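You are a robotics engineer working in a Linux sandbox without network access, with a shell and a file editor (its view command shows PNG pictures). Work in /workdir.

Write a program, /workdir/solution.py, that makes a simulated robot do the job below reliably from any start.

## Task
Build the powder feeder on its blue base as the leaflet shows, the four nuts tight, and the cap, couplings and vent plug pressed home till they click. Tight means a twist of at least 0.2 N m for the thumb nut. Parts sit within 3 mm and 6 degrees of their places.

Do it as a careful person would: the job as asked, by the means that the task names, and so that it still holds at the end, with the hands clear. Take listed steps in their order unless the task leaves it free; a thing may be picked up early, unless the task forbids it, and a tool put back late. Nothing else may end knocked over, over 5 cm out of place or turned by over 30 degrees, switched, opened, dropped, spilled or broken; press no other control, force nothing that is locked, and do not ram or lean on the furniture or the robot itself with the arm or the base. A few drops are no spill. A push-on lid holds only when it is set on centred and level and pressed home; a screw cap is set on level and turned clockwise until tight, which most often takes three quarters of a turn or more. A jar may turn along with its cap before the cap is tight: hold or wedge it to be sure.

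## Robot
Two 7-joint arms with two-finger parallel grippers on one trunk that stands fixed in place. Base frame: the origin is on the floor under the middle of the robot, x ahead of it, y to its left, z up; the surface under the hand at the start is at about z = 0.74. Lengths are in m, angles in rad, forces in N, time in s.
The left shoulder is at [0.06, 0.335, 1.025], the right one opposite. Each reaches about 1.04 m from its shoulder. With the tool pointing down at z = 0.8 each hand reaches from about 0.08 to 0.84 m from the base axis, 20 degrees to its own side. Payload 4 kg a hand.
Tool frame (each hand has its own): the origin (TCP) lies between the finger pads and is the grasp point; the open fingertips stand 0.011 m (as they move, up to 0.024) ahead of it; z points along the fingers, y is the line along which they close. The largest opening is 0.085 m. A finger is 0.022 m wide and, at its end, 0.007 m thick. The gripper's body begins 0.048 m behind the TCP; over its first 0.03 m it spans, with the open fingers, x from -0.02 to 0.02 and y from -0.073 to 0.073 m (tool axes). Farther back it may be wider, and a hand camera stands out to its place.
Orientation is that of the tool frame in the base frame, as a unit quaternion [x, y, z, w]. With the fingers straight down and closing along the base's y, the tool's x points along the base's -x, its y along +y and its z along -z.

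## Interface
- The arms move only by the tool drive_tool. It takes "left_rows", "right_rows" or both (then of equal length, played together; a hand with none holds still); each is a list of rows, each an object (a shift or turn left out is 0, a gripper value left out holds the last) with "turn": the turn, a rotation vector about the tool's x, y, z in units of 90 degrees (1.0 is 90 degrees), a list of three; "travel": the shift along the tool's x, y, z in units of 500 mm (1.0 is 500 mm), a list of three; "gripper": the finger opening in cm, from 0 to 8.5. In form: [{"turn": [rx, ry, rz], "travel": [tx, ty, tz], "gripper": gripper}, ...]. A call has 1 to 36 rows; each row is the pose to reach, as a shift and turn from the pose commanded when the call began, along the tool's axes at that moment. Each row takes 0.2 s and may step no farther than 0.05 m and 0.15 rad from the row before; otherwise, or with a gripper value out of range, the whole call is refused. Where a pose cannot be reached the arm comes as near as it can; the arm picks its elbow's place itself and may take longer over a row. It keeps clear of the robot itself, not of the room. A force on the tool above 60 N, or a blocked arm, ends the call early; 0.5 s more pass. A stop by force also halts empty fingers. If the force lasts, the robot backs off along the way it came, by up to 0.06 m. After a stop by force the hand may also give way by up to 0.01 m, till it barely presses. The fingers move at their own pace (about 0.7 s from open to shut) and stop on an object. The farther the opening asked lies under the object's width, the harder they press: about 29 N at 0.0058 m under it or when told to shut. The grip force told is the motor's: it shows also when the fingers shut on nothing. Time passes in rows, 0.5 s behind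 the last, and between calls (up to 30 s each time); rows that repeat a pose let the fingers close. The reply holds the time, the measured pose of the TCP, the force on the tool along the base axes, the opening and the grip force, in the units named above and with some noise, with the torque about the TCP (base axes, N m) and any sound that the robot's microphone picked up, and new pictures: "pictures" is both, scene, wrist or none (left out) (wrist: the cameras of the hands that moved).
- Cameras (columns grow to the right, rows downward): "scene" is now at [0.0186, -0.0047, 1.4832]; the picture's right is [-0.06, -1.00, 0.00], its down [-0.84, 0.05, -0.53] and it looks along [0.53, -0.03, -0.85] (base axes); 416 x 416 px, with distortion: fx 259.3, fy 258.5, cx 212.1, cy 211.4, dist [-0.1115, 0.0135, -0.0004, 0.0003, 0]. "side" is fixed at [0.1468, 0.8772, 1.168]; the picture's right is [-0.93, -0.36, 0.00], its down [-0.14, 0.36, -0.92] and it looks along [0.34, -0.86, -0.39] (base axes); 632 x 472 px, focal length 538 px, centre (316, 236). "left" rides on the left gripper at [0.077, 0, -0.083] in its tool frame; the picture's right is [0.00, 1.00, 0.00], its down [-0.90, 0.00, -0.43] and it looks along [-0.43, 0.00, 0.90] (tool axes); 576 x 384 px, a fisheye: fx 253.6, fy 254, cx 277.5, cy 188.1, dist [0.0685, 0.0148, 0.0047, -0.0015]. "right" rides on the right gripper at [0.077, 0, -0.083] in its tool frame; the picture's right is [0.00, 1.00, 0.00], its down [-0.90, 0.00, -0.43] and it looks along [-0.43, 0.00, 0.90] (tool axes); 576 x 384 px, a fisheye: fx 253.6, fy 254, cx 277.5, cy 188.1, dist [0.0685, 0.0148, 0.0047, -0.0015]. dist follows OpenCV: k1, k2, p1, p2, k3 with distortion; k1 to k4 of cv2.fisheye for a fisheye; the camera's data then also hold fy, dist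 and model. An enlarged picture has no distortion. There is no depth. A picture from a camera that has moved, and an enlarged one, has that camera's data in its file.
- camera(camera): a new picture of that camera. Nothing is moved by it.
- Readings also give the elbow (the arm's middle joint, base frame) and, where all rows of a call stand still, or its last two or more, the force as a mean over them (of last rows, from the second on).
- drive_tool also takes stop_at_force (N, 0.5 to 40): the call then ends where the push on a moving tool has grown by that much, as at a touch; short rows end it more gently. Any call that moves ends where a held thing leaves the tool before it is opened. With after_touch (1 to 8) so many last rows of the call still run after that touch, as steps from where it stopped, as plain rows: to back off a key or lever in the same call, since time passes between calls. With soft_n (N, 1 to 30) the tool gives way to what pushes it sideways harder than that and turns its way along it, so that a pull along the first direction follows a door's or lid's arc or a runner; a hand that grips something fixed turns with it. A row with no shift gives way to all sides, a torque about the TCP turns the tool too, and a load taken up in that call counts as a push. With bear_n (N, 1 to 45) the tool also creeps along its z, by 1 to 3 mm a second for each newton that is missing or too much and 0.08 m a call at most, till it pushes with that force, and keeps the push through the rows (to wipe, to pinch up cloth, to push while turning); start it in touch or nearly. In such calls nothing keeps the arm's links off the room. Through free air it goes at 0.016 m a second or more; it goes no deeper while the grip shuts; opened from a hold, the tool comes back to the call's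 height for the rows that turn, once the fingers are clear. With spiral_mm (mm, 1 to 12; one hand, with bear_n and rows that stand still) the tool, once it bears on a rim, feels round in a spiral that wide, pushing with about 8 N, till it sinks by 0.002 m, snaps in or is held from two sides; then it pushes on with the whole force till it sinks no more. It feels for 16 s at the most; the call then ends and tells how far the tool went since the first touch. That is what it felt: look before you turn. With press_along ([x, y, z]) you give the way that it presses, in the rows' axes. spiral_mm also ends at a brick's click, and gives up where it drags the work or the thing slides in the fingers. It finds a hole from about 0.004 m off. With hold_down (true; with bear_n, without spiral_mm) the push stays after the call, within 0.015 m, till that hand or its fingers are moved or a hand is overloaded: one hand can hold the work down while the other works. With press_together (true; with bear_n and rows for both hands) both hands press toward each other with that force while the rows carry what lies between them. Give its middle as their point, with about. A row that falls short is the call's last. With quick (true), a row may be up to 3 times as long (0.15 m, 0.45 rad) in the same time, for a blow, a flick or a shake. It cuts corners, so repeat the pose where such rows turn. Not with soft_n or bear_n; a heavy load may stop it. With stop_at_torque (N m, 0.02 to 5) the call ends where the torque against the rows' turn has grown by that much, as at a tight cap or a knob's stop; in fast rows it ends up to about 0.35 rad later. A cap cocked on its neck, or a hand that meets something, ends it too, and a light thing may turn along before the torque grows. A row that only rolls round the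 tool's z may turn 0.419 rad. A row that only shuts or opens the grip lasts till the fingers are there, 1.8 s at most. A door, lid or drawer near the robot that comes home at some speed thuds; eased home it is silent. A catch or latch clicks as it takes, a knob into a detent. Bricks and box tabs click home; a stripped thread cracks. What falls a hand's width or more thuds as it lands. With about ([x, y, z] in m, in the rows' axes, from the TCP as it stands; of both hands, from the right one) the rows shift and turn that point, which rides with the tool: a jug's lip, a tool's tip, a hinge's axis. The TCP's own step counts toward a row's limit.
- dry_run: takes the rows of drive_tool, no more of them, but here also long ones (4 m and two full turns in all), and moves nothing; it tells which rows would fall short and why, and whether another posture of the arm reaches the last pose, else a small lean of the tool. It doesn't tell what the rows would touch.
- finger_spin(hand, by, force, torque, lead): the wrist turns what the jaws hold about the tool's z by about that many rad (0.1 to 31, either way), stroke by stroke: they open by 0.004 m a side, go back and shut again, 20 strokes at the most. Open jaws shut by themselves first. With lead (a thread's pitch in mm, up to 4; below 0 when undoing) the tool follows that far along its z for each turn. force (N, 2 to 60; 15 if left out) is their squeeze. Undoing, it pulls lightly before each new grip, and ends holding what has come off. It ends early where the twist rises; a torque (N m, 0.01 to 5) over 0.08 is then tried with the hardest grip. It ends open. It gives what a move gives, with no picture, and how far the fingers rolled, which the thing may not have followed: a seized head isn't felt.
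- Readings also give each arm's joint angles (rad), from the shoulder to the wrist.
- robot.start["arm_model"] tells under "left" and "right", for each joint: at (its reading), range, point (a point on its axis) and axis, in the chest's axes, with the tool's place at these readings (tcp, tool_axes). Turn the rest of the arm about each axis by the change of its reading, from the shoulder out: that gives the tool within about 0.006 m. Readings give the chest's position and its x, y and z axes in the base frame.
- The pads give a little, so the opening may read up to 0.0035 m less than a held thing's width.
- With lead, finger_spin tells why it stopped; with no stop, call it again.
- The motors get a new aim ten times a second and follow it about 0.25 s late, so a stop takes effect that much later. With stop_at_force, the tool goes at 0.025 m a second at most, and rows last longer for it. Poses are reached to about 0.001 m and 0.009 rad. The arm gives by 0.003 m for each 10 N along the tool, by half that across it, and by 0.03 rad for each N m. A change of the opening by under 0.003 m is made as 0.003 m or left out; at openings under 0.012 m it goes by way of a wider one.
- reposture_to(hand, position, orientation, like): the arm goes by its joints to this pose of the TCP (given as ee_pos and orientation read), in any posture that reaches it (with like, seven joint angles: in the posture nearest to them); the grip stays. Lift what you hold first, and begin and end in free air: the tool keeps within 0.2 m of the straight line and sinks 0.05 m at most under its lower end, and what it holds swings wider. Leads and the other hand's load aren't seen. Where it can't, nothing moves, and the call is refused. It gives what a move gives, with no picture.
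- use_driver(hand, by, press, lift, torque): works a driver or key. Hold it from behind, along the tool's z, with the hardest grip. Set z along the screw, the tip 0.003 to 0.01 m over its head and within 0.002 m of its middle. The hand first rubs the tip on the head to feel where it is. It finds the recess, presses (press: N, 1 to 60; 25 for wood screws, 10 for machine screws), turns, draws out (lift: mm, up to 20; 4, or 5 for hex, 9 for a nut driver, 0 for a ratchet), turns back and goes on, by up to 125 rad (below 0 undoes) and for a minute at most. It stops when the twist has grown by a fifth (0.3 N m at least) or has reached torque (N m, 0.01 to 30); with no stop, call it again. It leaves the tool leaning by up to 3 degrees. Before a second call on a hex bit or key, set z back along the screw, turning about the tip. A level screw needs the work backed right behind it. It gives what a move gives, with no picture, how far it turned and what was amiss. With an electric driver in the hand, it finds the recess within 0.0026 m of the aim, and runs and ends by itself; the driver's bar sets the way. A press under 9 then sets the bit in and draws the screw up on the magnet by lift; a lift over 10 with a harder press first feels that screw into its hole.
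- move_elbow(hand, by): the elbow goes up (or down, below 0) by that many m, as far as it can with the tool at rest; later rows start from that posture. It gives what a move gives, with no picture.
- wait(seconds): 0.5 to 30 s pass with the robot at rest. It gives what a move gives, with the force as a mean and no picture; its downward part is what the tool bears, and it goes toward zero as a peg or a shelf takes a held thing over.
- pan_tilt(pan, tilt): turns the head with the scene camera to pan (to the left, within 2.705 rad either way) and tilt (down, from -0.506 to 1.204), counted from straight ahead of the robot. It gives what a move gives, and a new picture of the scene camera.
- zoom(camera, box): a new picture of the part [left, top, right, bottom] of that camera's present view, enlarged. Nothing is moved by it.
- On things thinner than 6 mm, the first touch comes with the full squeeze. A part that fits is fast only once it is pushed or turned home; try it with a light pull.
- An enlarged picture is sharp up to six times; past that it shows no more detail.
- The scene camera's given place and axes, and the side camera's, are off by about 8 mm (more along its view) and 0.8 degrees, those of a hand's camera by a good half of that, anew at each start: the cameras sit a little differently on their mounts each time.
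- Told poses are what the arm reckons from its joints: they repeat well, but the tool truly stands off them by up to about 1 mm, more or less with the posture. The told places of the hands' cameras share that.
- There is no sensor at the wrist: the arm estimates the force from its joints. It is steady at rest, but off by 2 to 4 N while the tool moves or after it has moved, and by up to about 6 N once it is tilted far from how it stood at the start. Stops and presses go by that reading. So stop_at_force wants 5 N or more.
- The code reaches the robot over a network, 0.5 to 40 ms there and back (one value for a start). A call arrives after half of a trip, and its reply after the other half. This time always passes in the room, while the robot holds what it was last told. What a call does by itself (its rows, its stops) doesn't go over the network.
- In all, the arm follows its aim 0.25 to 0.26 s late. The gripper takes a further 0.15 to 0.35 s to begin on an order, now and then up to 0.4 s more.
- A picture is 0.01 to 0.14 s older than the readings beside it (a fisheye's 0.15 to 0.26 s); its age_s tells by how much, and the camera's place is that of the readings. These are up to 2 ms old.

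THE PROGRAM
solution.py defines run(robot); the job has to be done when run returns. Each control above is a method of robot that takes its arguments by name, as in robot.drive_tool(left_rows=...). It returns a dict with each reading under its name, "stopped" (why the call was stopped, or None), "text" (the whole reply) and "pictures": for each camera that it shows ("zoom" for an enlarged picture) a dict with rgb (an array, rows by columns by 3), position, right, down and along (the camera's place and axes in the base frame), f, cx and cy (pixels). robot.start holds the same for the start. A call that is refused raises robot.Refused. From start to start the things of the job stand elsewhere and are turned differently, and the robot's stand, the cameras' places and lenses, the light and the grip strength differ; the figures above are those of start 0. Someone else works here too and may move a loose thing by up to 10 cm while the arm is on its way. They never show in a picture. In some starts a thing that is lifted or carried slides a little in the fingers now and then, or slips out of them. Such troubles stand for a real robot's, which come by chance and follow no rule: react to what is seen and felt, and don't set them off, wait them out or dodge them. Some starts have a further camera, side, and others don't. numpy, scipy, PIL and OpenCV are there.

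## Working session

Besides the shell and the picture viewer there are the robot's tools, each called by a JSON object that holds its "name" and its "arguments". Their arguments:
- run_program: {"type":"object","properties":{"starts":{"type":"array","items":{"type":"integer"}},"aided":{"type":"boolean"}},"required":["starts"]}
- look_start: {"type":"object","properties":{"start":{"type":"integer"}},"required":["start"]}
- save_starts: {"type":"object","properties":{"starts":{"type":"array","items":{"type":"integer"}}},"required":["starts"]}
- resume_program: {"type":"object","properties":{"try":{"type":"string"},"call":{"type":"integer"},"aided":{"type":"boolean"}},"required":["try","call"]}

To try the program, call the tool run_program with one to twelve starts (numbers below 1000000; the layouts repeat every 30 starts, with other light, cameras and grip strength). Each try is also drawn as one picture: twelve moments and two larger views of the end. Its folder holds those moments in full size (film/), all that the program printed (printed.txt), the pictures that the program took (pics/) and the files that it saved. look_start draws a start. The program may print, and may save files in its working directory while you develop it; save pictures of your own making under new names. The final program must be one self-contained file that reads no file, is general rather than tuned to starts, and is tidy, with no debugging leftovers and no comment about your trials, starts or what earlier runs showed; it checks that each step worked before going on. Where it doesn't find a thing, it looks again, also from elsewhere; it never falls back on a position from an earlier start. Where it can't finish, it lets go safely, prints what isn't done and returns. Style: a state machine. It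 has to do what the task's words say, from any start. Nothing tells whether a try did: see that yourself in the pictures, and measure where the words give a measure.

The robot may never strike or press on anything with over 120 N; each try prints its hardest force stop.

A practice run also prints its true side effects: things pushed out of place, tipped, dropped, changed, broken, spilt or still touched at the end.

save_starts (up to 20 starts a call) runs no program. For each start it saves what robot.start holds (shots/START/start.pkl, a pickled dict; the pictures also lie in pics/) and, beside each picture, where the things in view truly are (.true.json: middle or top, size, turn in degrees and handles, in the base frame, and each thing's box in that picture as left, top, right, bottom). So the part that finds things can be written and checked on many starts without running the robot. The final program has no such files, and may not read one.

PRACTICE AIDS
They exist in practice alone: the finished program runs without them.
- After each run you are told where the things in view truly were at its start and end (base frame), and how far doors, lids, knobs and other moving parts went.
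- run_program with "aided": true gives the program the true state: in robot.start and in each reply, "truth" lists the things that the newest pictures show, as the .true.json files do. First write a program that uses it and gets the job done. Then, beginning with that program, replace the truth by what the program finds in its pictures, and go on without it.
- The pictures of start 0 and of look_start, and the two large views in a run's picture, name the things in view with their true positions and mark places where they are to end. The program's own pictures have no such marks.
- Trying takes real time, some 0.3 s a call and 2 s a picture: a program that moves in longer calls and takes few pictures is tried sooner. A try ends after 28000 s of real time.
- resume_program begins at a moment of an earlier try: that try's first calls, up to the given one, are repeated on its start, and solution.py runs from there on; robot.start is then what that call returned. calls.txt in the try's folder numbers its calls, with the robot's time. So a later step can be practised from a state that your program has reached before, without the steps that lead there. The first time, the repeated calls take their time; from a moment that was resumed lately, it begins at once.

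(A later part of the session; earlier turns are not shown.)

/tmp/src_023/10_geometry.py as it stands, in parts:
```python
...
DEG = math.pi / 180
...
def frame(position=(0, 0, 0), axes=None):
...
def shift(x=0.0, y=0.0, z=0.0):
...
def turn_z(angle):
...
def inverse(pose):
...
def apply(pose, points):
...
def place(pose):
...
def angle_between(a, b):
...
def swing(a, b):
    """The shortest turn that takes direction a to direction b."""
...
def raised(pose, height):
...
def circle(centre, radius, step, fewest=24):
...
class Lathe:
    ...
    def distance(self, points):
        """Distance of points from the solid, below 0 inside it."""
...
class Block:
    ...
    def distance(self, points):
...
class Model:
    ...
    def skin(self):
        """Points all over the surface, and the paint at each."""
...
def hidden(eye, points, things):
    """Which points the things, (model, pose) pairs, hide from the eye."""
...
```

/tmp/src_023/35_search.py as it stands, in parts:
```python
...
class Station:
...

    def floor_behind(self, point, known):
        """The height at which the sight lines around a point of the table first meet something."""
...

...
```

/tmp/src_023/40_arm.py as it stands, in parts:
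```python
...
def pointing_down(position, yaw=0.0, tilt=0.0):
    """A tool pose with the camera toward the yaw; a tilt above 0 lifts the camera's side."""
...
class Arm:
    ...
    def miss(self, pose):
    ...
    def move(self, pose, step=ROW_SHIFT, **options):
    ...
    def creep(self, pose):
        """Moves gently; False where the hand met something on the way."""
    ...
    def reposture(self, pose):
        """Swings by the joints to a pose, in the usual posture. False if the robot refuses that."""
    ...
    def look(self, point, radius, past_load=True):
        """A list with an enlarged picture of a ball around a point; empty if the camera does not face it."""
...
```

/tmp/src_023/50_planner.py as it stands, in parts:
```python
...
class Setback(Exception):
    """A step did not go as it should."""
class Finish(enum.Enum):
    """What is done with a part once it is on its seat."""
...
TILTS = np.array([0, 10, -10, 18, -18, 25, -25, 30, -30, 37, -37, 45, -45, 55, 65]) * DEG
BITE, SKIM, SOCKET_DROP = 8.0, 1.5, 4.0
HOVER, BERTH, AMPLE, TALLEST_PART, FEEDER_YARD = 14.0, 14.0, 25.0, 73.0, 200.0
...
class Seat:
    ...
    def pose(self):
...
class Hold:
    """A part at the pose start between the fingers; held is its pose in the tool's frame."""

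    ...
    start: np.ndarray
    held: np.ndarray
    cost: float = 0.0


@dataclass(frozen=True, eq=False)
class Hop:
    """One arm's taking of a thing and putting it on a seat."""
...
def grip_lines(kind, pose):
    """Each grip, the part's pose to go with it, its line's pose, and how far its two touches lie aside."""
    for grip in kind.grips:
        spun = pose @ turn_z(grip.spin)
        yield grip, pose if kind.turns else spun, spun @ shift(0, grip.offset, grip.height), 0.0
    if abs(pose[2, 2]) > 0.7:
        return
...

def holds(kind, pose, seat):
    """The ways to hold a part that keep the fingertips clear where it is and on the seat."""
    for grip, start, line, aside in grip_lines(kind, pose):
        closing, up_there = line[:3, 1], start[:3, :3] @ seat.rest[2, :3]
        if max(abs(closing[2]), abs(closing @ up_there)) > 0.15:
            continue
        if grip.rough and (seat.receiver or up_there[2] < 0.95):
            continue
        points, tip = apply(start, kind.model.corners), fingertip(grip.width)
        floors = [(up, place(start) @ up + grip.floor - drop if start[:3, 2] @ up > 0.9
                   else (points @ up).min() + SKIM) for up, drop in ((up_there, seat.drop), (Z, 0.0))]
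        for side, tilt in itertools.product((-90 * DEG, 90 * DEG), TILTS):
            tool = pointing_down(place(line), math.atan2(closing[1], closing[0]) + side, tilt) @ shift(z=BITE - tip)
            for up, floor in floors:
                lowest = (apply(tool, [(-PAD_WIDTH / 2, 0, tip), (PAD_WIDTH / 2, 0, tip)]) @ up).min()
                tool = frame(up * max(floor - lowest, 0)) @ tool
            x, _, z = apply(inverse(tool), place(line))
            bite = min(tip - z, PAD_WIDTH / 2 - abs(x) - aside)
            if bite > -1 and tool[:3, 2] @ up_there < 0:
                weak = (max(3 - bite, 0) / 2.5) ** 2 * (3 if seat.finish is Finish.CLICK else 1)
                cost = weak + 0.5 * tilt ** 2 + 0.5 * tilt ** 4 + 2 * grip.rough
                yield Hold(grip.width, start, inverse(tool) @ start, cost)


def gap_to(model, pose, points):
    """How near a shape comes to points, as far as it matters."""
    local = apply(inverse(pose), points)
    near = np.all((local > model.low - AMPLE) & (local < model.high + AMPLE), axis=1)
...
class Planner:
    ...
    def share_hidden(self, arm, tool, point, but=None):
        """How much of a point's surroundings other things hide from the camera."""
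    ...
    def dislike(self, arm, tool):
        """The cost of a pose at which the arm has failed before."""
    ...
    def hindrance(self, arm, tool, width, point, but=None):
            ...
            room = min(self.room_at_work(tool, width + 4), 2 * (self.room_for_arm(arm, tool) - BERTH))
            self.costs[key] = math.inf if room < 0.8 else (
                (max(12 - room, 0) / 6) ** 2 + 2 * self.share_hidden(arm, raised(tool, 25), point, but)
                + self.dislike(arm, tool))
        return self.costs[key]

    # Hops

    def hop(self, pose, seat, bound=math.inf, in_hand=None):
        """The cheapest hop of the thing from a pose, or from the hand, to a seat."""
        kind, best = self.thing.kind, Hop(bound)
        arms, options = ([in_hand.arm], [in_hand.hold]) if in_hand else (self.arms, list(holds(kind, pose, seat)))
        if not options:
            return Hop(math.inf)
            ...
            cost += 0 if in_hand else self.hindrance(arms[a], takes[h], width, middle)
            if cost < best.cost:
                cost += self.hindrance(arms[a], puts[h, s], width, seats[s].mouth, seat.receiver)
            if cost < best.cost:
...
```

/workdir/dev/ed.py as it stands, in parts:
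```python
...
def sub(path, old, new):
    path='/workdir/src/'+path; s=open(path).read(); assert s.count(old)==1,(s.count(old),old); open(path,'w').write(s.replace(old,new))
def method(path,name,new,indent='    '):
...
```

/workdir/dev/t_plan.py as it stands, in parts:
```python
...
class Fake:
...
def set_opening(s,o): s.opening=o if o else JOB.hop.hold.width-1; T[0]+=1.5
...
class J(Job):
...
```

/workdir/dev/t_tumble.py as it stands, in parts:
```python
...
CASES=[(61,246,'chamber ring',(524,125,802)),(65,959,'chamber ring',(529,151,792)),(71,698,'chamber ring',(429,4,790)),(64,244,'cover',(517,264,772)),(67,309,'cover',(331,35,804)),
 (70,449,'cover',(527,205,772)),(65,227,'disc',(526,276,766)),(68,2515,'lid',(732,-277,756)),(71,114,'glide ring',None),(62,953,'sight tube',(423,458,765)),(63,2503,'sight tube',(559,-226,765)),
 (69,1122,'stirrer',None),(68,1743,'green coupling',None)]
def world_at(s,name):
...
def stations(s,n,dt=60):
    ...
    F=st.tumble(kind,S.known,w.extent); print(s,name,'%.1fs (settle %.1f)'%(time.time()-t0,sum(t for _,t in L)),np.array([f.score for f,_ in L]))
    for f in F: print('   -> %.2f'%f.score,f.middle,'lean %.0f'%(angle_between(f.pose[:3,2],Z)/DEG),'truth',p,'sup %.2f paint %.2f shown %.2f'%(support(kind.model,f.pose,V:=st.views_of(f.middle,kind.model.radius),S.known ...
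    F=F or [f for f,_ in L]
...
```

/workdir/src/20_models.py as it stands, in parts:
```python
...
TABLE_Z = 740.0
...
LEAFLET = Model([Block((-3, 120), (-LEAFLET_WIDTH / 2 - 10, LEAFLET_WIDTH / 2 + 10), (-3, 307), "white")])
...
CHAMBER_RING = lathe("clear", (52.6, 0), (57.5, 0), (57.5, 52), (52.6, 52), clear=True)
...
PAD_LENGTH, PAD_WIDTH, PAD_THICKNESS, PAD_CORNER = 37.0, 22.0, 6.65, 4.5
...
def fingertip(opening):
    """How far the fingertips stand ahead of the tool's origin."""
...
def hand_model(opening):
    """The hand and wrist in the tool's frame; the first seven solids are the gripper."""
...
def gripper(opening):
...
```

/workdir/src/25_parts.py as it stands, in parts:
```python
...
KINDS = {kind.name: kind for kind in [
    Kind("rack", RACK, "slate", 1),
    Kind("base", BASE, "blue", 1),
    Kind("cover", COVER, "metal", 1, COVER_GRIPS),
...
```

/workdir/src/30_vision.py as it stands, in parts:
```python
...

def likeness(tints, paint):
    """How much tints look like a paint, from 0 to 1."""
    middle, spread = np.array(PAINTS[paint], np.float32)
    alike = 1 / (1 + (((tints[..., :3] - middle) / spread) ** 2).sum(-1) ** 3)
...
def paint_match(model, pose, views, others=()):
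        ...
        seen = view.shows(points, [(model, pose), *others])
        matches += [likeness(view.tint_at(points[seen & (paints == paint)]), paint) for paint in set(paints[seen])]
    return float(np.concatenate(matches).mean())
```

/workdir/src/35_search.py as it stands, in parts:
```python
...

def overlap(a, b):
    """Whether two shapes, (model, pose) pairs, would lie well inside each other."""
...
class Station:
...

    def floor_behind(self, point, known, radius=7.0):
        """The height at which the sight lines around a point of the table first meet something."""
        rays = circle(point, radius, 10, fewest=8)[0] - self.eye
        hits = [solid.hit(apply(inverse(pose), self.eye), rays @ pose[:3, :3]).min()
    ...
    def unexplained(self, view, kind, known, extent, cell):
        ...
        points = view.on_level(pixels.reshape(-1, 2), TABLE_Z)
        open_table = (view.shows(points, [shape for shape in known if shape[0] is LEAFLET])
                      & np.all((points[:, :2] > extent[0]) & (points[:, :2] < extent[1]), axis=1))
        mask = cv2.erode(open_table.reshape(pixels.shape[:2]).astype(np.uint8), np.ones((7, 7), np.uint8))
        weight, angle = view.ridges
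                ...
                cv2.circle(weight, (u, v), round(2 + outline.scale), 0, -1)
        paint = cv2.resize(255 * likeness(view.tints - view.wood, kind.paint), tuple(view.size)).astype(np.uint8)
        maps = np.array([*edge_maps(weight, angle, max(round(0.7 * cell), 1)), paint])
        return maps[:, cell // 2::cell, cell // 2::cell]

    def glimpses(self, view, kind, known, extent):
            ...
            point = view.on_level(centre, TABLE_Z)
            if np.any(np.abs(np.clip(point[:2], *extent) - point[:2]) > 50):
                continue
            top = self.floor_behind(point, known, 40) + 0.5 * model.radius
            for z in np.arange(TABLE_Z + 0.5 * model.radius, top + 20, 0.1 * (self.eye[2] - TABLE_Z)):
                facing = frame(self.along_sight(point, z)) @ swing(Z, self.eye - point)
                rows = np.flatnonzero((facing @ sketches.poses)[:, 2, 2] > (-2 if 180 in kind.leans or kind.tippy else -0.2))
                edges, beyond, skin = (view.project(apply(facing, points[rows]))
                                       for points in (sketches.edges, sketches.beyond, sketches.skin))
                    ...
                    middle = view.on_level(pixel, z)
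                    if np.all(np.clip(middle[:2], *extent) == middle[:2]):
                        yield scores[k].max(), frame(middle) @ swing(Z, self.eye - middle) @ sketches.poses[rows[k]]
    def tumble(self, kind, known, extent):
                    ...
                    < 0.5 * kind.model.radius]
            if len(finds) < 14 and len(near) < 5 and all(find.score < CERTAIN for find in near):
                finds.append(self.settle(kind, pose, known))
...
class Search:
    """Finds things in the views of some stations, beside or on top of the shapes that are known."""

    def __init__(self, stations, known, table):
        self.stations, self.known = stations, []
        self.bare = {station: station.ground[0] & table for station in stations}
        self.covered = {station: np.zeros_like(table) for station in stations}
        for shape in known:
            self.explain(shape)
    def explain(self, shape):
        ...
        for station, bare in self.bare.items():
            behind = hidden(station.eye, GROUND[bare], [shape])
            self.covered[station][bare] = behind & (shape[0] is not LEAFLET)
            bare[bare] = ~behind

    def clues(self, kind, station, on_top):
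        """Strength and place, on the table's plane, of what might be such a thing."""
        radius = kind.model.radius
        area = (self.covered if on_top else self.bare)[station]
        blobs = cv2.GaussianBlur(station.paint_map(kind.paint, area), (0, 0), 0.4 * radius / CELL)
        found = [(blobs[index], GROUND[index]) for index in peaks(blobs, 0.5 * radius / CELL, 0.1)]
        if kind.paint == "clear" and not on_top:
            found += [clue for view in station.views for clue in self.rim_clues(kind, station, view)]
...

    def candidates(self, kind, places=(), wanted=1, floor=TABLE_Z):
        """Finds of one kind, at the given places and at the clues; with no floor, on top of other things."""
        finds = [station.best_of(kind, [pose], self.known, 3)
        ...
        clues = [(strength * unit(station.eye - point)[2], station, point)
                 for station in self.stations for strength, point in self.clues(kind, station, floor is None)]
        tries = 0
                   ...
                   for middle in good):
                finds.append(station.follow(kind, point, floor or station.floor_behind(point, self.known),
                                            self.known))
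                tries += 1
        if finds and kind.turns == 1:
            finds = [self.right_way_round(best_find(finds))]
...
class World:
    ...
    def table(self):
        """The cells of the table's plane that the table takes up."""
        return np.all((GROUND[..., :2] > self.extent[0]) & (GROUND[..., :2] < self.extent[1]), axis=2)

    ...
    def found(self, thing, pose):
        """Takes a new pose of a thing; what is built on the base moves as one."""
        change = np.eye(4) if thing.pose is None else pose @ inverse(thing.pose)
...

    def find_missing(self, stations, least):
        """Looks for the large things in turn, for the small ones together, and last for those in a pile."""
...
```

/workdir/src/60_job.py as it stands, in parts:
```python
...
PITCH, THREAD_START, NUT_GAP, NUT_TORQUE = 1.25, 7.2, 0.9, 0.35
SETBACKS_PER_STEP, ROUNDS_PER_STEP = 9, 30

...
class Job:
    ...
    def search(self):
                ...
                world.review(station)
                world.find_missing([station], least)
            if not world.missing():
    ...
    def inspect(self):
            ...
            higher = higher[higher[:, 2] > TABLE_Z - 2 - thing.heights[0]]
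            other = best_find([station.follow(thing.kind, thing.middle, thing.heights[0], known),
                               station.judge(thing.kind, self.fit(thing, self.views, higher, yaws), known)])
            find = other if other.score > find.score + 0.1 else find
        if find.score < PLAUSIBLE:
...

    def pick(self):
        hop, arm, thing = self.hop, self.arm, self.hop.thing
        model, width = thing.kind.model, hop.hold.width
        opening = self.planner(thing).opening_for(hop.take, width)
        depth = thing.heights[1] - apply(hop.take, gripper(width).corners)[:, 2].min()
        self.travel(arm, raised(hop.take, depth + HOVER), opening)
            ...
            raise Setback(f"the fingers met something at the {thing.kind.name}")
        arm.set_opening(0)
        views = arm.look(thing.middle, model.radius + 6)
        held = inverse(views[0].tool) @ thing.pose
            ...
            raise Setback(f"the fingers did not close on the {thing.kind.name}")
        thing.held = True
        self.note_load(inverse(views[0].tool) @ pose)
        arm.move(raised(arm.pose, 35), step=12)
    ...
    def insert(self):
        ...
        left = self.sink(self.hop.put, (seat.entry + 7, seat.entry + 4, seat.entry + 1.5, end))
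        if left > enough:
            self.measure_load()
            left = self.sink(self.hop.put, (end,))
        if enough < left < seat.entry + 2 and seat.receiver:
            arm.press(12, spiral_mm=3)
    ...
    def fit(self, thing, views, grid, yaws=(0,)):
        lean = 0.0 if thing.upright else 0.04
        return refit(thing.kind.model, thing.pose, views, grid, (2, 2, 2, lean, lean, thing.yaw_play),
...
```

View /tmp/m.png

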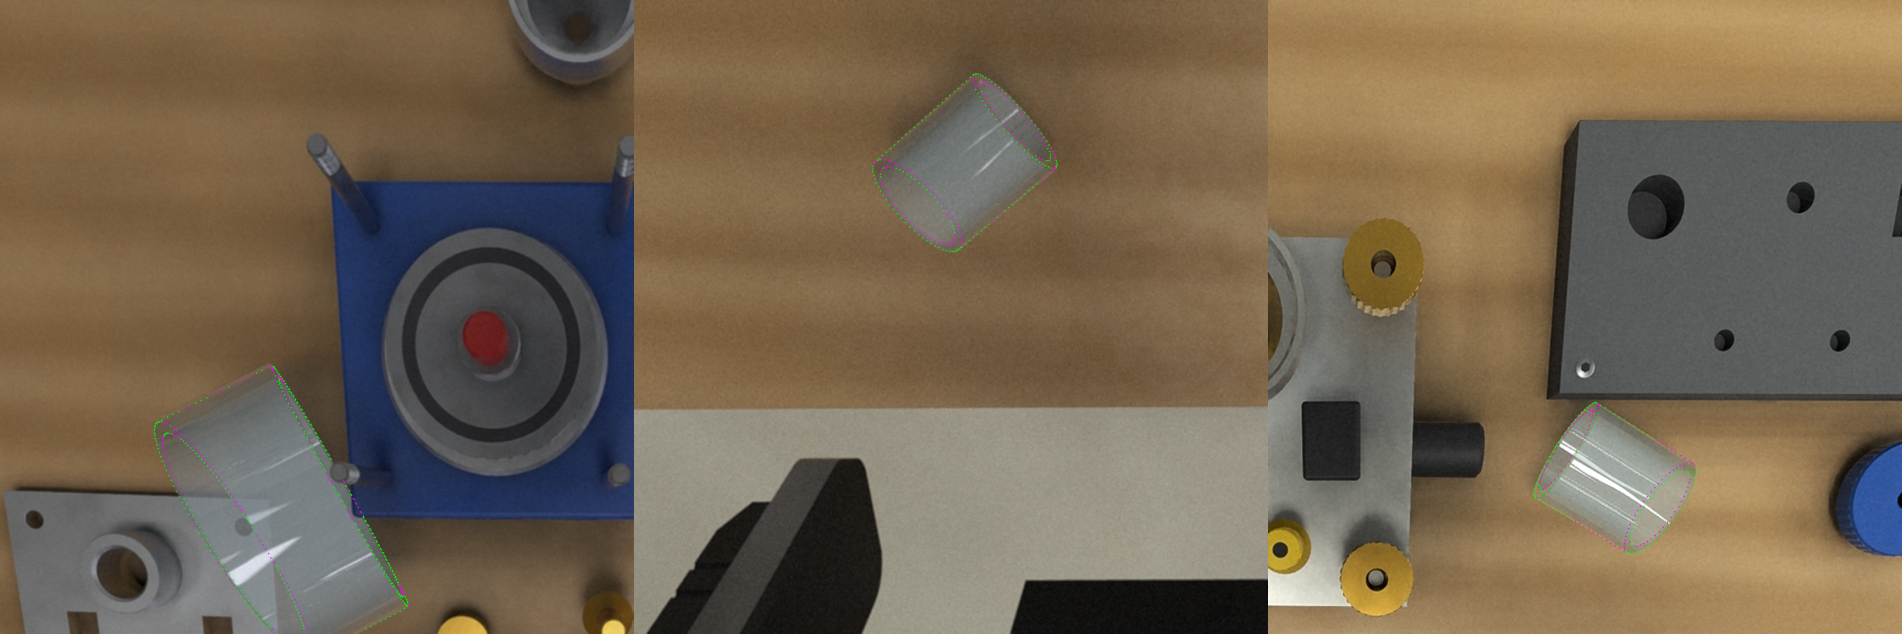

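```bash
cd /workdir; cat > /tmp/e4.py <<'E'
exec(open('/workdir/dev/ed.py').read())
sub('30_vision.py','''def likeness(tints, paint):
    """How much tints look like a paint, from 0 to 1."""
''','''def likeness(tints, paint, lying=False):
    """How much tints look like a paint, from 0 to 1. A lying clear tube shows both its walls, and so looks grey."""
    if lying and paint == "clear":
        return np.maximum(likeness(tints, "clear"), likeness(tints, "metal"))
''')
sub('30_vision.py','''        matches += [likeness(view.tint_at(points[seen & (paints == paint)]), paint) for paint in set(paints[seen])]''',
'''        matches += [likeness(view.tint_at(points[seen & (paints == paint)]), paint, abs(pose[2, 2]) < 0.7)
                    for paint in sorted(set(paints[seen]))]''')
sub('35_search.py','''        paint = cv2.resize(255 * likeness(view.tints - view.wood, kind.paint), tuple(view.size)).astype(np.uint8)
        maps = np.array([*edge_maps(weight, angle, max(round(0.7 * cell), 1)), paint])
''','''        paint = cv2.resize(255 * likeness(view.tints - view.wood, kind.paint, True), tuple(view.size))
        maps = np.array([*edge_maps(weight, angle, max(round(0.7 * cell), 1)), paint], np.uint8)
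''')
sub('35_search.py','''            if len(finds) < 14 and len(near) < 5 and all(find.score < CERTAIN for find in near):''','''            if len(finds) < 10 and len(near) < 5 and all(find.score < CERTAIN for find in finds):''')
E
python /tmp/e4.py
cat > /tmp/t5.py <<'E'
exec(open('/workdir/dev/t_tumble.py').read().split('if __name__')[0])
for i in map(int,sys.argv[1:]):
    s,n,name,p=CASES[i]; w=world_at(s,name); kind=KINDS[name]
    for st in stations(s,n,90)[:6]:
        t0=time.time(); F=st.tumble(kind,w.shapes(),w.extent)
        print(s,name,st.eye.round(),'%.1fs'%(time.time()-t0),*[('%.2f'%f.score,f.middle.round(),round(angle_between(f.pose[:3,2],Z)/DEG)) for f in F],flush=True)
E
(timeout 400 python /tmp/t5.py 0 9 10 8 7 > /tmp/o1 2>&1 &  timeout 400 python /tmp/t5.py 1 6 5 11 > /tmp/o2 2>&1; wait); cat /tmp/o1 /tmp/o2
```

```text
61 chamber ring [ 529.    3. 1147.] 4.4s
61 chamber ring [ 623.    9. 1147.] 4.4s ('0.55', array([524., 125., 801.]), 79)
61 chamber ring [ 435. -141. 1148.] 3.0s
61 chamber ring [ 353.    7. 1147.] 2.9s
61 chamber ring [ 431.  158. 1148.] 3.8s
61 chamber ring [ 627. -286. 1147.] 5.0s
62 sight tube [ 484.  363. 1145.] 3.2s ('0.54', array([422., 459., 760.]), 90)
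62 sight tube [ 432.  471. 1145.] 4.7s ('0.59', array([422., 459., 761.]), 94)
62 sight tube [ 355.  316. 1146.] 2.5s ('0.60', array([424., 459., 760.]), 91)
62 sight tube [ 625.  316. 1146.] 3.2s ('0.58', array([423., 458., 765.]), 90)
62 sight tube [ 433.  161. 1146.] 3.1s
62 sight tube [ 355.  620. 1146.] 2.8s ('0.52', array([423., 458., 765.]), 90)
63 sight tube [ 550.  -95. 1144.] 3.9s ('0.53', array([ 560., -227.,  760.]), 90)
63 sight tube [ 626.   11. 1155.] 3.4s
63 sight tube [ 427. -144. 1145.] 2.9s ('0.64', array([ 559., -226.,  765.]), 90)
63 sight tube [ 619. -287. 1146.] 1.9s ('0.80', array([ 560., -226.,  765.]), 90)
63 sight tube [ 355.   12. 1155.] 2.4s
63 sight tube [ 637. -145. 1144.] 2.5s
71 glide ring [ 514.  119. 1147.] 3.8s ('0.69', array([504., 226., 795.]), 0)
71 glide ring [ 334.  146. 1147.] 2.8s ('0.69', array([504., 226., 797.]), 0)
71 glide ring [ 432.  163. 1147.] 2.7s ('0.67', array([504., 226., 796.]), 0)
71 glide ring [ 353.   12. 1148.] 2.6s ('0.72', array([505., 227., 795.]), 0)
68 lid [ 694. -220. 1141.] 4.0s ('0.67', array([ 730., -274.,  762.]), 29)
68 lid [ 626. -288. 1141.] 2.5s ('0.74', array([ 731., -276.,  755.]), 27)
68 lid [ 644. -144. 1144.] 2.4s ('0.75', array([ 731., -276.,  755.]), 27)
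68 lid [ 685. -289. 1143.] 2.2s ('0.72', array([ 731., -276.,  754.]), 26)
68 lid [ 620.   11. 1142.] 4.7s
68 lid [ 644. -434. 1142.] 2.2s ('0.73', array([ 731., -276.,  756.]), 27)
65 chamber ring [ 577.  187. 1142.] 6.8s ('0.67', array([529., 151., 793.]), 11)
65 chamber ring [ 623.  312. 1143.] 4.3s
65 chamber ring [ 431.  156. 1144.] 4.3s ('0.49', array([527., 152., 794.]), 6)
65 chamber ring [ 623.    6. 1142.] 2.1s ('0.70', array([529., 151., 792.]), 11)
65 chamber ring [ 642.  156. 1143.] 4.0s
65 chamber ring [ 353.  311. 1143.] 2.7s ('0.71', array([528., 151., 792.]), 12)
65 disc [ 539.  380. 1142.] 2.1s ('0.80', array([526., 276., 766.]), 22)
65 disc [ 560.  187. 1142.] 2.5s ('0.80', array([526., 276., 766.]), 23)
65 disc [ 549.  276. 1143.] 2.8s ('0.80', array([526., 276., 765.]), 22)
65 disc [ 623.  312. 1143.] 2.7s ('0.83', array([526., 276., 766.]), 22)
65 disc [ 432.  157. 1143.] 1.6s ('0.80', array([526., 276., 766.]), 22)
65 disc [ 353.  311. 1143.] 1.5s ('0.81', array([526., 276., 765.]), 22)
70 cover [ 611.  128. 1146.] 17.9s ('0.63', array([527., 206., 771.]), 11)
70 cover [ 627.    8. 1146.] 6.1s ('0.73', array([528., 205., 772.]), 11)
70 cover [ 434.  157. 1146.] 12.3s ('0.68', array([527., 206., 773.]), 11)
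70 cover [ 625.  313. 1146.] 5.3s ('0.75', array([527., 206., 772.]), 12)
70 cover [ 644.  159. 1148.] 12.5s
70 cover [ 683.    9. 1147.] 10.2s
69 stirrer [ 340.   25. 1145.] 2.9s
69 stirrer [ 354.    7. 1145.] 3.1s
69 stirrer [ 431.  156. 1146.] 3.9s ('0.50', array([351.,  49., 887.]), 32)
69 stirrer [ 429. -144. 1151.] 2.2s
69 stirrer [ 625.    8. 1147.] 2.5s
```

```bash
cd /workdir; cat > /tmp/e5.py <<'E'
exec(open('/workdir/dev/ed.py').read())
F='35_search.py'
sub(F,'''def overlap(a, b):''','''def within(points, extent, margin=0.0):
    """Which points lie over the table, given its least and greatest x and y."""
    return np.all((points[..., :2] > extent[0] - margin) & (points[..., :2] < extent[1] + margin), axis=-1)


def overlap(a, b):''')
sub(F,'''        open_table = (view.shows(points, [shape for shape in known if shape[0] is LEAFLET])
                      & np.all((points[:, :2] > extent[0]) & (points[:, :2] < extent[1]), axis=1))
''','''        open_table = view.shows(points, [shape for shape in known if shape[0] is LEAFLET]) & within(points, extent)
''')
sub(F,'''            if np.any(np.abs(np.clip(point[:2], *extent) - point[:2]) > 50):''','''            if not within(point, extent, 50):''')
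sub(F,'''                    if np.all(np.clip(middle[:2], *extent) == middle[:2]):''','''                    if within(middle, extent):''')
sub(F,'''                rows = np.flatnonzero((facing @ sketches.poses)[:, 2, 2] > (-2 if 180 in kind.leans or kind.tippy else -0.2))
''','''                rows = np.flatnonzero(kind.tippy | (180 in kind.leans) | ((facing @ sketches.poses)[:, 2, 2] > -0.2))
''')
sub(F,'def floor_behind(self, point, known, radius=7.0):','def floor_behind(self, point, known):')
sub(F,'rays = circle(point, radius, 10, fewest=8)[0] - self.eye','rays = point + lattice(50, 25) - self.eye')
sub(F,'self.floor_behind(point, known, 40)','self.floor_behind(point, known)')
sub(F,'''    """Finds things in the views of some stations, beside or on top of the shapes that are known."""

    def __init__(self, stations, known, table):
        self.stations, self.known = stations, []
        self.bare = {station: station.ground[0] & table for station in stations}
        self.covered = {station: np.zeros_like(table) for station in stations}
''','''    """Finds things in the views of some stations, among the shapes that are known."""

    def __init__(self, stations, known, extent):
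        self.stations, self.known, self.extent = stations, [], extent
        self.bare = {station: station.ground[0] & within(GROUND, extent) for station in stations}
''')
sub(F,'''            behind = hidden(station.eye, GROUND[bare], [shape])
            self.covered[station][bare] = behind & (shape[0] is not LEAFLET)
            bare[bare] = ~behind
''','''            bare[bare] = ~hidden(station.eye, GROUND[bare], [shape])
''')
sub(F,'def clues(self, kind, station, on_top):','def clues(self, kind, station):')
sub(F,'''        area = (self.covered if on_top else self.bare)[station]
        blobs = cv2.GaussianBlur(station.paint_map(kind.paint, area),''','''        blobs = cv2.GaussianBlur(station.paint_map(kind.paint, self.bare[station]),''')
sub(F,'if kind.paint == "clear" and not on_top:','if kind.paint == "clear":')
sub(F,'''    def candidates(self, kind, places=(), wanted=1, floor=TABLE_Z):
        """Finds of one kind, at the given places and at the clues; with no floor, on top of other things."""''','''    def candidates(self, kind, thorough, places=(), wanted=1, floor=TABLE_Z):
        """Finds of one kind: at the given places, at the clues and, if thorough, in any pose at all."""''')
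sub(F,'self.clues(kind, station, floor is None)]','self.clues(kind, station)]')
sub(F,'''                finds.append(station.follow(kind, point, floor or station.floor_behind(point, self.known),
                                            self.known))
                tries += 1
''','''                finds.append(station.follow(kind, point, floor, self.known))
                tries += 1
        if thorough and sum(find.score > CERTAIN and self.is_new(find) for find in finds) < wanted:
            finds += [find for station in self.stations for find in station.tumble(kind, self.known, self.extent)]
''')
sub(F,'''        return np.all((GROUND[..., :2] > self.extent[0]) & (GROUND[..., :2] < self.extent[1]), axis=2)''','''        return within(GROUND, self.extent)''')
method(F,'find_missing','''
    def find_missing(self, stations, least, thorough=False):
        """Looks for the large things in turn, for the small ones together, and last for those under others."""
        search = Search(stations, self.shapes(), self.extent)
        for thing in self.missing():
            if thing.kind.model.radius > 45:
                floor = thing.pose[2, 3] if thing is self.cover and thing.fitted else TABLE_Z
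                loose = bool(thing.kind.grips) and not thing.fitted
                self.assign(search, search.candidates(thing.kind, thorough and loose, floor=floor), least)
        kinds = [thing.kind for thing in self.missing() if thing.kind.model.radius <= 45]
        self.assign(search, [find for kind in dict.fromkeys(kinds) for find in
                             search.candidates(kind, thorough, self.likely_places(kind), kinds.count(kind))], least)
        for top in self.things:
            if top.loose and not top.upright:
                self.find_beneath(top, search, least)
''')
F='50_planner.py'
sub(F,'''    held: np.ndarray
    cost: float = 0.0
''','''    held: np.ndarray
    cost: float = 0.0
    rough: bool = False
''')
sub(F,'''        spun = pose @ turn_z(grip.spin)
        yield grip, pose if kind.turns else spun, spun @ shift(0, grip.offset, grip.height), 0.0
''','''        spin, point = turn_z(grip.spin), shift(0, grip.offset, grip.height)
        yield (grip, pose, pose @ point @ spin, 0.0) if kind.turns else (grip, pose @ spin, pose @ spin @ point, 0.0)
''')
s=open('/workdir/src/'+F).read(); a=s.index('def holds('); b=s.index('def gap_to(')
s=s[:a]+'''def holds(kind, pose, seat):
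    """The ways to hold a part that keep the fingertips clear where it is and on the seat."""
    steepest = 0.15 if len(kind.grips) > 2 else 0.4
    for grip, start, line, aside in grip_lines(kind, pose):
        closing, up_there = line[:3, 1], start[:3, :3] @ seat.rest[2, :3]
        if abs(closing[2]) > steepest or abs(closing @ up_there) > 0.15:
            continue
        if grip.rough and (seat.receiver or max(up_there[2], seat.rest[2, 2]) < 0.95):
            continue
        points, tip = apply(start, kind.model.corners), fingertip(grip.width)
        tips = list(itertools.product((-PAD_WIDTH / 2, PAD_WIDTH / 2), (-grip.width / 2, grip.width / 2), [tip]))
        floors = [(up, place(start) @ up + grip.floor - drop if start[:3, 2] @ up > 0.9 and grip.floor
                   else (points @ up).min() + SKIM) for up, drop in ((up_there, seat.drop), (Z, 0.0))]
        slanted = frame(place(line)) @ swing(closing * [1, 1, 0], closing)
        for side, tilt in itertools.product((-90 * DEG, 90 * DEG), TILTS):
            tool = slanted @ pointing_down(0, math.atan2(closing[1], closing[0]) + side, tilt) @ shift(z=BITE - tip)
            for up, floor in floors:
                tool = frame(up * max(floor - (apply(tool, tips) @ up).min(), 0)) @ tool
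            x, _, z = apply(inverse(tool), place(line))
            bite = min(tip - z, PAD_WIDTH / 2 - abs(x) - aside)
            if bite > -1 and tool[:3, 2] @ up_there < 0:
                weak = (max(3 - bite, 0) / 2.5) ** 2 * (3 if seat.finish is Finish.CLICK else 1)
                cost = weak + 0.5 * tilt ** 2 + 0.5 * tilt ** 4 + 20 * closing[2] ** 2 + 2 * grip.rough
                yield Hold(grip.width, start, inverse(tool) @ start, cost, grip.rough)


'''+s[b:]
open('/workdir/src/'+F,'w').write(s)
sub(F,'''            self.costs[key] = math.inf if room < 0.8 else (
                (max(12 - room, 0) / 6) ** 2 + 2 * self.share_hidden(arm, raised(tool, 25), point, but)
                + self.dislike(arm, tool))
        return self.costs[key]
''','''            self.costs[key] = math.inf
            if room > 0.8:
                blind = self.share_hidden(arm, raised(tool, 25), point, but)
                self.costs[key] = (max(12 - room, 0) / 6) ** 2 + 2 * blind + 5 * blind ** 4 + self.dislike(arm, tool)
        return self.costs[key]

    def fouls(self, hold):
        """Whether the hand would touch the thing with more than its fingers' ends."""
        points = apply(hold.held, self.thing.kind.model.skin[0])
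        points = points[points[:, 2] < fingertip(hold.width) - PAD_LENGTH]
        return hand_model(round(hold.width + 4)).distance(points).min(initial=0) < 0
''')
sub(F,'''            if cost < best.cost:
                best = Hop(cost, arms[a]''','''            if cost < best.cost and (in_hand or not self.fouls(options[h])):
                best = Hop(cost, arms[a]''')
F='60_job.py'
sub(F,'world.find_missing([station], least)','world.find_missing([station], least, thorough=True)')
sub(F,'SETBACKS_PER_STEP, ROUNDS_PER_STEP = 9, 30','SETBACKS_PER_STEP, ROUNDS_PER_STEP = 12, 40')
sub(F,'''            other = best_find([station.follow(thing.kind, thing.middle, thing.heights[0], known),
''','''            other = best_find([station.follow(thing.kind, thing.middle, thing.heights[0], known),
                               station.settle(thing.kind, find.pose, known),
''')
sub(F,'lean = 0.0 if thing.upright else 0.04','lean = 0.0 if thing.pose[2, 2] > 0.99999 else 0.04')
s=open('/workdir/src/'+F).read(); a=s.index('        depth = thing.heights[1] - apply(hop.take'); b=s.index('        arm.set_opening(0)\n        views = arm.look(thing.middle, model.radius + 6)')
s=s[:a]+'''        lead_in = frame(25 * thing.pose[:3, 2] * (model is CHAMBER_RING and not thing.upright))
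        depth = max(thing.heights[1] - apply(lead_in @ hop.take, gripper(width).corners)[:, 2].min(), 0)
        over = raised(lead_in, depth + HOVER)
        self.travel(arm, over @ hop.take, opening)
        if not self.confirm(thing, self.grip_point()):
            self.shunned.append((arm, hop.take))
            if self.setbacks % 3 == 2:
                self.world.doubt(thing)
            raise Setback(f"the {thing.kind.name} is not seen where it was")
        if arm.miss(over @ hop.take) > 4:
            arm.move(over @ hop.take)
        if self.sink(lead_in @ hop.take, (depth + 3, 0)) > 2.5 or place(lead_in).any() and not arm.creep(hop.take):
            self.shunned.append((arm, hop.take))
            raise Setback(f"the fingers met something at the {thing.kind.name}")
'''+s[b:]
open('/workdir/src/'+F,'w').write(s)
sub(F,'''        """Takes''' if False else '''    def pick(self):
''','''    def pick(self):
        """Grips the part from above; the wall of a lying ring, from its open end."""
''')
sub(F,'''        thing.held = True
''','''        thing.held, self.regrip = True, hop.hold.rough
''')
sub(F,'''        if left > enough:
            self.shunned.append((arm, self.hop.put))
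            self.regrip = self.setbacks % 3 == 2
''','''        if left > (enough if seat.receiver else HOVER):
            self.shunned.append((arm, self.hop.put))
            self.regrip |= self.setbacks % 3 == 2
''')
E
python /tmp/e5.py; python dev/build.py dev/spy.py dev/hooks.py; cat dev/t_plan.py
```

```text
2762 lines
"""offline: ideal robot, no vision; checks that plans, viewpoints and routes exist"""
exec(open('/workdir/dev/devlib.py').read())
cv2.setNumThreads(1)
class Fake:
    class Refused(Exception): pass
    def __init__(s): s.start=pickle.load(open('/workdir/shots/0/start.pkl','rb'))
T=[0]
def drive(self,path,opening=None,**o):
    prev=self.pose
    for p in path:
        c=inverse(prev)@p
        assert np.linalg.norm(place(c))<47 and np.linalg.norm(rotvec(c))<.135,(place(c),rotvec(c))
        u=self.usual_joints(p); u[6]=self.joints[6]+wrap(u[6]-self.joints[6]); self.joints=u; prev=p
        if abs(u[6])>3.0: print('   ROLL',u[6])
    self.pose=path[-1]; T[0]+=.2*len(path)+.5
    if opening is not None: self.opening=opening
    return True
def repost(s,p): s.pose=p; s.joints=s.usual_joints(p); T[0]+=4; return True
Arm.reposture=repost; Arm.twisted=property(lambda s: RNG.random()<.3); RNG=np.random.default_rng(0)
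Arm.drive=drive; Arm.swivel=lambda s:.2
def set_opening(s,o): s.opening=o if o else JOB.hop.hold.width-1; T[0]+=1.5
Arm.set_opening=set_opening
def press(s,*a,**k): s.clicked=True
Arm.press=press
def desc(a,p):
    return 'd%.0f t%.0f s%.2f'%(np.linalg.norm(a.to_wrist(p)),np.sign(p[2,0])*angle_between(p[:3,2],-Z)/DEG,a.strain(p))
class J(Job):
    def survey(s):
        P,s.world.extent,s.world.leaflet=pickle.load(open(f'/workdir/dev/worlds/{S}.pkl','rb'))
        for i,t in enumerate(s.world.things):
            if P[i] is not None: t.pose,t.lost=P[i],False
        for a in s.arms: a.reposture(a.parked)
        for t in s.world.missing():
            t.pose=level(s.planner(t).free_spots[-1]); t.lost=False
        s.surveyed=True; return State.CHOOSE
    def adopt(s,hop,state):
        r=Job.adopt(s,hop,state); h=s.hop; pl=s.planner(h.thing); w=h.hold.width
        rooms=pl.room_at_work(h.take,w+4),pl.room_at_work(h.put,w+4)
        line=f'  {h.thing.kind.name:15s} {h.arm.side[0]} {h.seat.finish.name:8s}{"rack" if h.seat.receiver is s.world.rack else "":4s} c{h.cost:.1f} hc{h.hold.cost:.1f} w{w:.0f} | {desc(h.arm,h.take)} room {rooms[0]:.0f} | {desc(h.arm,h.put)} room {rooms[1]:.0f}'
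        s.n+=1
        if VERB or h.cost>(6.5 if h.seat.finish is Finish.PARK else 4) : print(line)
        return r
    n=0
    def inspect(s):
        h=s.hop; o=min(h.hold.width+14,WIDEST); s.go(s.arm,s.planner().viewpoint(s.arm,h.take,h.thing.middle,o,h.thing),o); return State.PICK
    def pick(s):
        h=s.hop; d=h.thing.heights[1]-apply(h.take,gripper(h.hold.width).corners)[:,2].min()
        s.go(s.arm,raised(h.take,d+HOVER),s.planner(h.thing).opening_for(h.take,h.hold.width)); s.sink(h.take,(0,)); s.arm.set_opening(0)
        h.thing.held=True; s.note_load(h.hold.held); s.arm.move(raised(s.arm.pose,35)); return State.ALIGN
    def align(s):
        a,seat=s.arm,s.hop.seat; o=None if a.load else s.hop.hold.width+10
        if seat.receiver: s.go(a,s.planner().viewpoint(a,s.hover(),seat.mouth,o or a.opening,seat.receiver),o)
        s.go(a,s.hover(),o); return State.INSERT if a.load else State.SCREW
    def screw(s): s.hop.thing.fitted=True; s.hop.thing.pose=s.hop.seat.pose; return State.RELEASE
    def verify(s):
        s.hop.thing.fitted=True; s.steps.pop(0); s.setbacks=0; s.shunned=[]; return State.CHOOSE
VERB=sys.argv[1]=='v'
for S in map(int,sys.argv[2:]):
    t0=time.time(); T[0]=0; print('==',S); JOB=J(Fake()); JOB.run(); print('   hops',JOB.n,'cpu %.0f'%(time.time()-t0),'sim %.0f'%T[0],flush=True)
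```

```bash
cd /workdir; cat > dev/t_tilted.py <<'E'
"""offline: finds the tilted parts in logged views, then plans their way with the ideal robot"""
exec(open('/workdir/dev/t_plan.py').read().split('VERB=sys.argv')[0])
exec(open('/workdir/dev/t_tumble.py').read().split('if __name__')[0].split('\n',1)[1])
VERB=True
for i in map(int,sys.argv[1:]):
    s,n,name,p=CASES[i]; w=world_at(s,name); t0=time.time(); f=f'/tmp/tilt{i}.pkl'; th=w.named(name)
    if os.path.exists(f): th.pose=pickle.load(open(f,'rb')); th.lost=False
    else:
      for st in stations(s,n,60):
        w.find_missing([st],LIKELY,True)
        if not w.missing(): pickle.dump(th.pose,open(f,'wb')); break
    print('==',s,name,th.lost,th.middle,'lean %.0f'%(angle_between(th.pose[:3,2],Z)/DEG),'%.0fs'%(time.time()-t0),flush=True)
    if th.lost: continue
    JOB=J(Fake()); JOB.world=w; JOB.unchecked=[]; JOB.steps=[next(x for x in STEPS if x.part==name)]; t0=time.time()
    def survey():
        for a in JOB.arms: a.reposture(a.parked)
        JOB.surveyed=True; return State.CHOOSE
    JOB.survey=survey; JOB.run(); print('   cpu %.0f'%(time.time()-t0),flush=True)
E
(timeout 500 python dev/t_tilted.py 0 1 2 6 7 8 9 > /tmp/o1 2>&1 &  timeout 500 python dev/t_tilted.py 3 4 5 10 > /tmp/o2 2>&1; wait); cat /tmp/o1 /tmp/o2
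```

```text
== 61 chamber ring False [524.19 125.43 800.55] lean 79 34s
  chamber ring    l SET          c10.2 hc0.6 w5 | d413 t-45 s0.71 room 25 | d552 t34 s0.24 room 12
The feeder is built.
   cpu 74
== 65 chamber ring False [529.16 150.85 792.97] lean 11 20s
  chamber ring    l SET          c7.2 hc0.0 w5 | d511 t0 s0.00 room 23 | d670 t-11 s0.13 room 22
The feeder is built.
   cpu 48
== 71 chamber ring False [429.14   3.31 789.69] lean 27 18s
  chamber ring    r SET          c7.3 hc0.2 w5 | d478 t-25 s0.00 room 16 | d512 t2 s0.04 room 15
The feeder is built.
   cpu 28
== 65 disc False [526.17 275.94 765.58] lean 22 4s
Setback in choose: there is no grip for the part
Setback in choose: there is no grip for the part
Setback in choose: there is no grip for the part
Setback in choose: there is no grip for the part
Setback in choose: there is no grip for the part
Setback in choose: there is no grip for the part
Setback in choose: there is no grip for the part
Setback in choose: there is no grip for the part
Setback in choose: there is no grip for the part
Setback in choose: there is no grip for the part
Setback in choose: there is no grip for the part
Setback in choose: there is no grip for the part
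Not done: disc
   cpu 64
== 68 lid False [ 730.02 -274.31  761.69] lean 29 5s
  lid             r SET          c1.2 hc0.3 w56 | d684 t-1 s0.34 room 25 | d578 t29 s0.00 room 25
The feeder is built.
   cpu 1
== 71 glide ring False [503.51 226.18 794.81] lean 0 8s
  glide ring      l SET          c0.2 hc0.0 w44 | d467 t0 s0.19 room 14 | d598 t0 s0.00 room 14
The feeder is built.
   cpu 1
== 62 sight tube False [422.46 458.91 759.79] lean 90 8s
  sight tube      l SET          c2.4 hc0.5 w50 | d517 t-45 s0.00 room 13 | d522 t45 s0.29 room 21
The feeder is built.
   cpu 2
== 64 cover False [516.72 263.4  772.44] lean 14 12s
  cover           l SET          c0.5 hc0.0 w40 | d444 t0 s0.36 room 25 | d593 t-14 s0.00 room 25
The feeder is built.
   cpu 1
== 67 cover False [331.21  35.52 803.65] lean 52 10s
  cover           r SET          c1.8 hc0.5 w40 | d520 t-45 s0.16 room 25 | d550 t7 s0.63 room 25
The feeder is built.
   cpu 1
== 70 cover False [527.03 206.12 771.29] lean 11 22s
  cover           l SET          c0.3 hc0.1 w40 | d506 t10 s0.28 room 25 | d662 t-1 s0.01 room 25
The feeder is built.
   cpu 1
== 63 sight tube False [ 560.06 -227.05  760.14] lean 90 12s
  sight tube      r SET          c3.7 hc0.5 w50 | d412 t-45 s0.64 room 9 | d564 t45 s0.19 room 21
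The feeder is built.
   cpu 2
```

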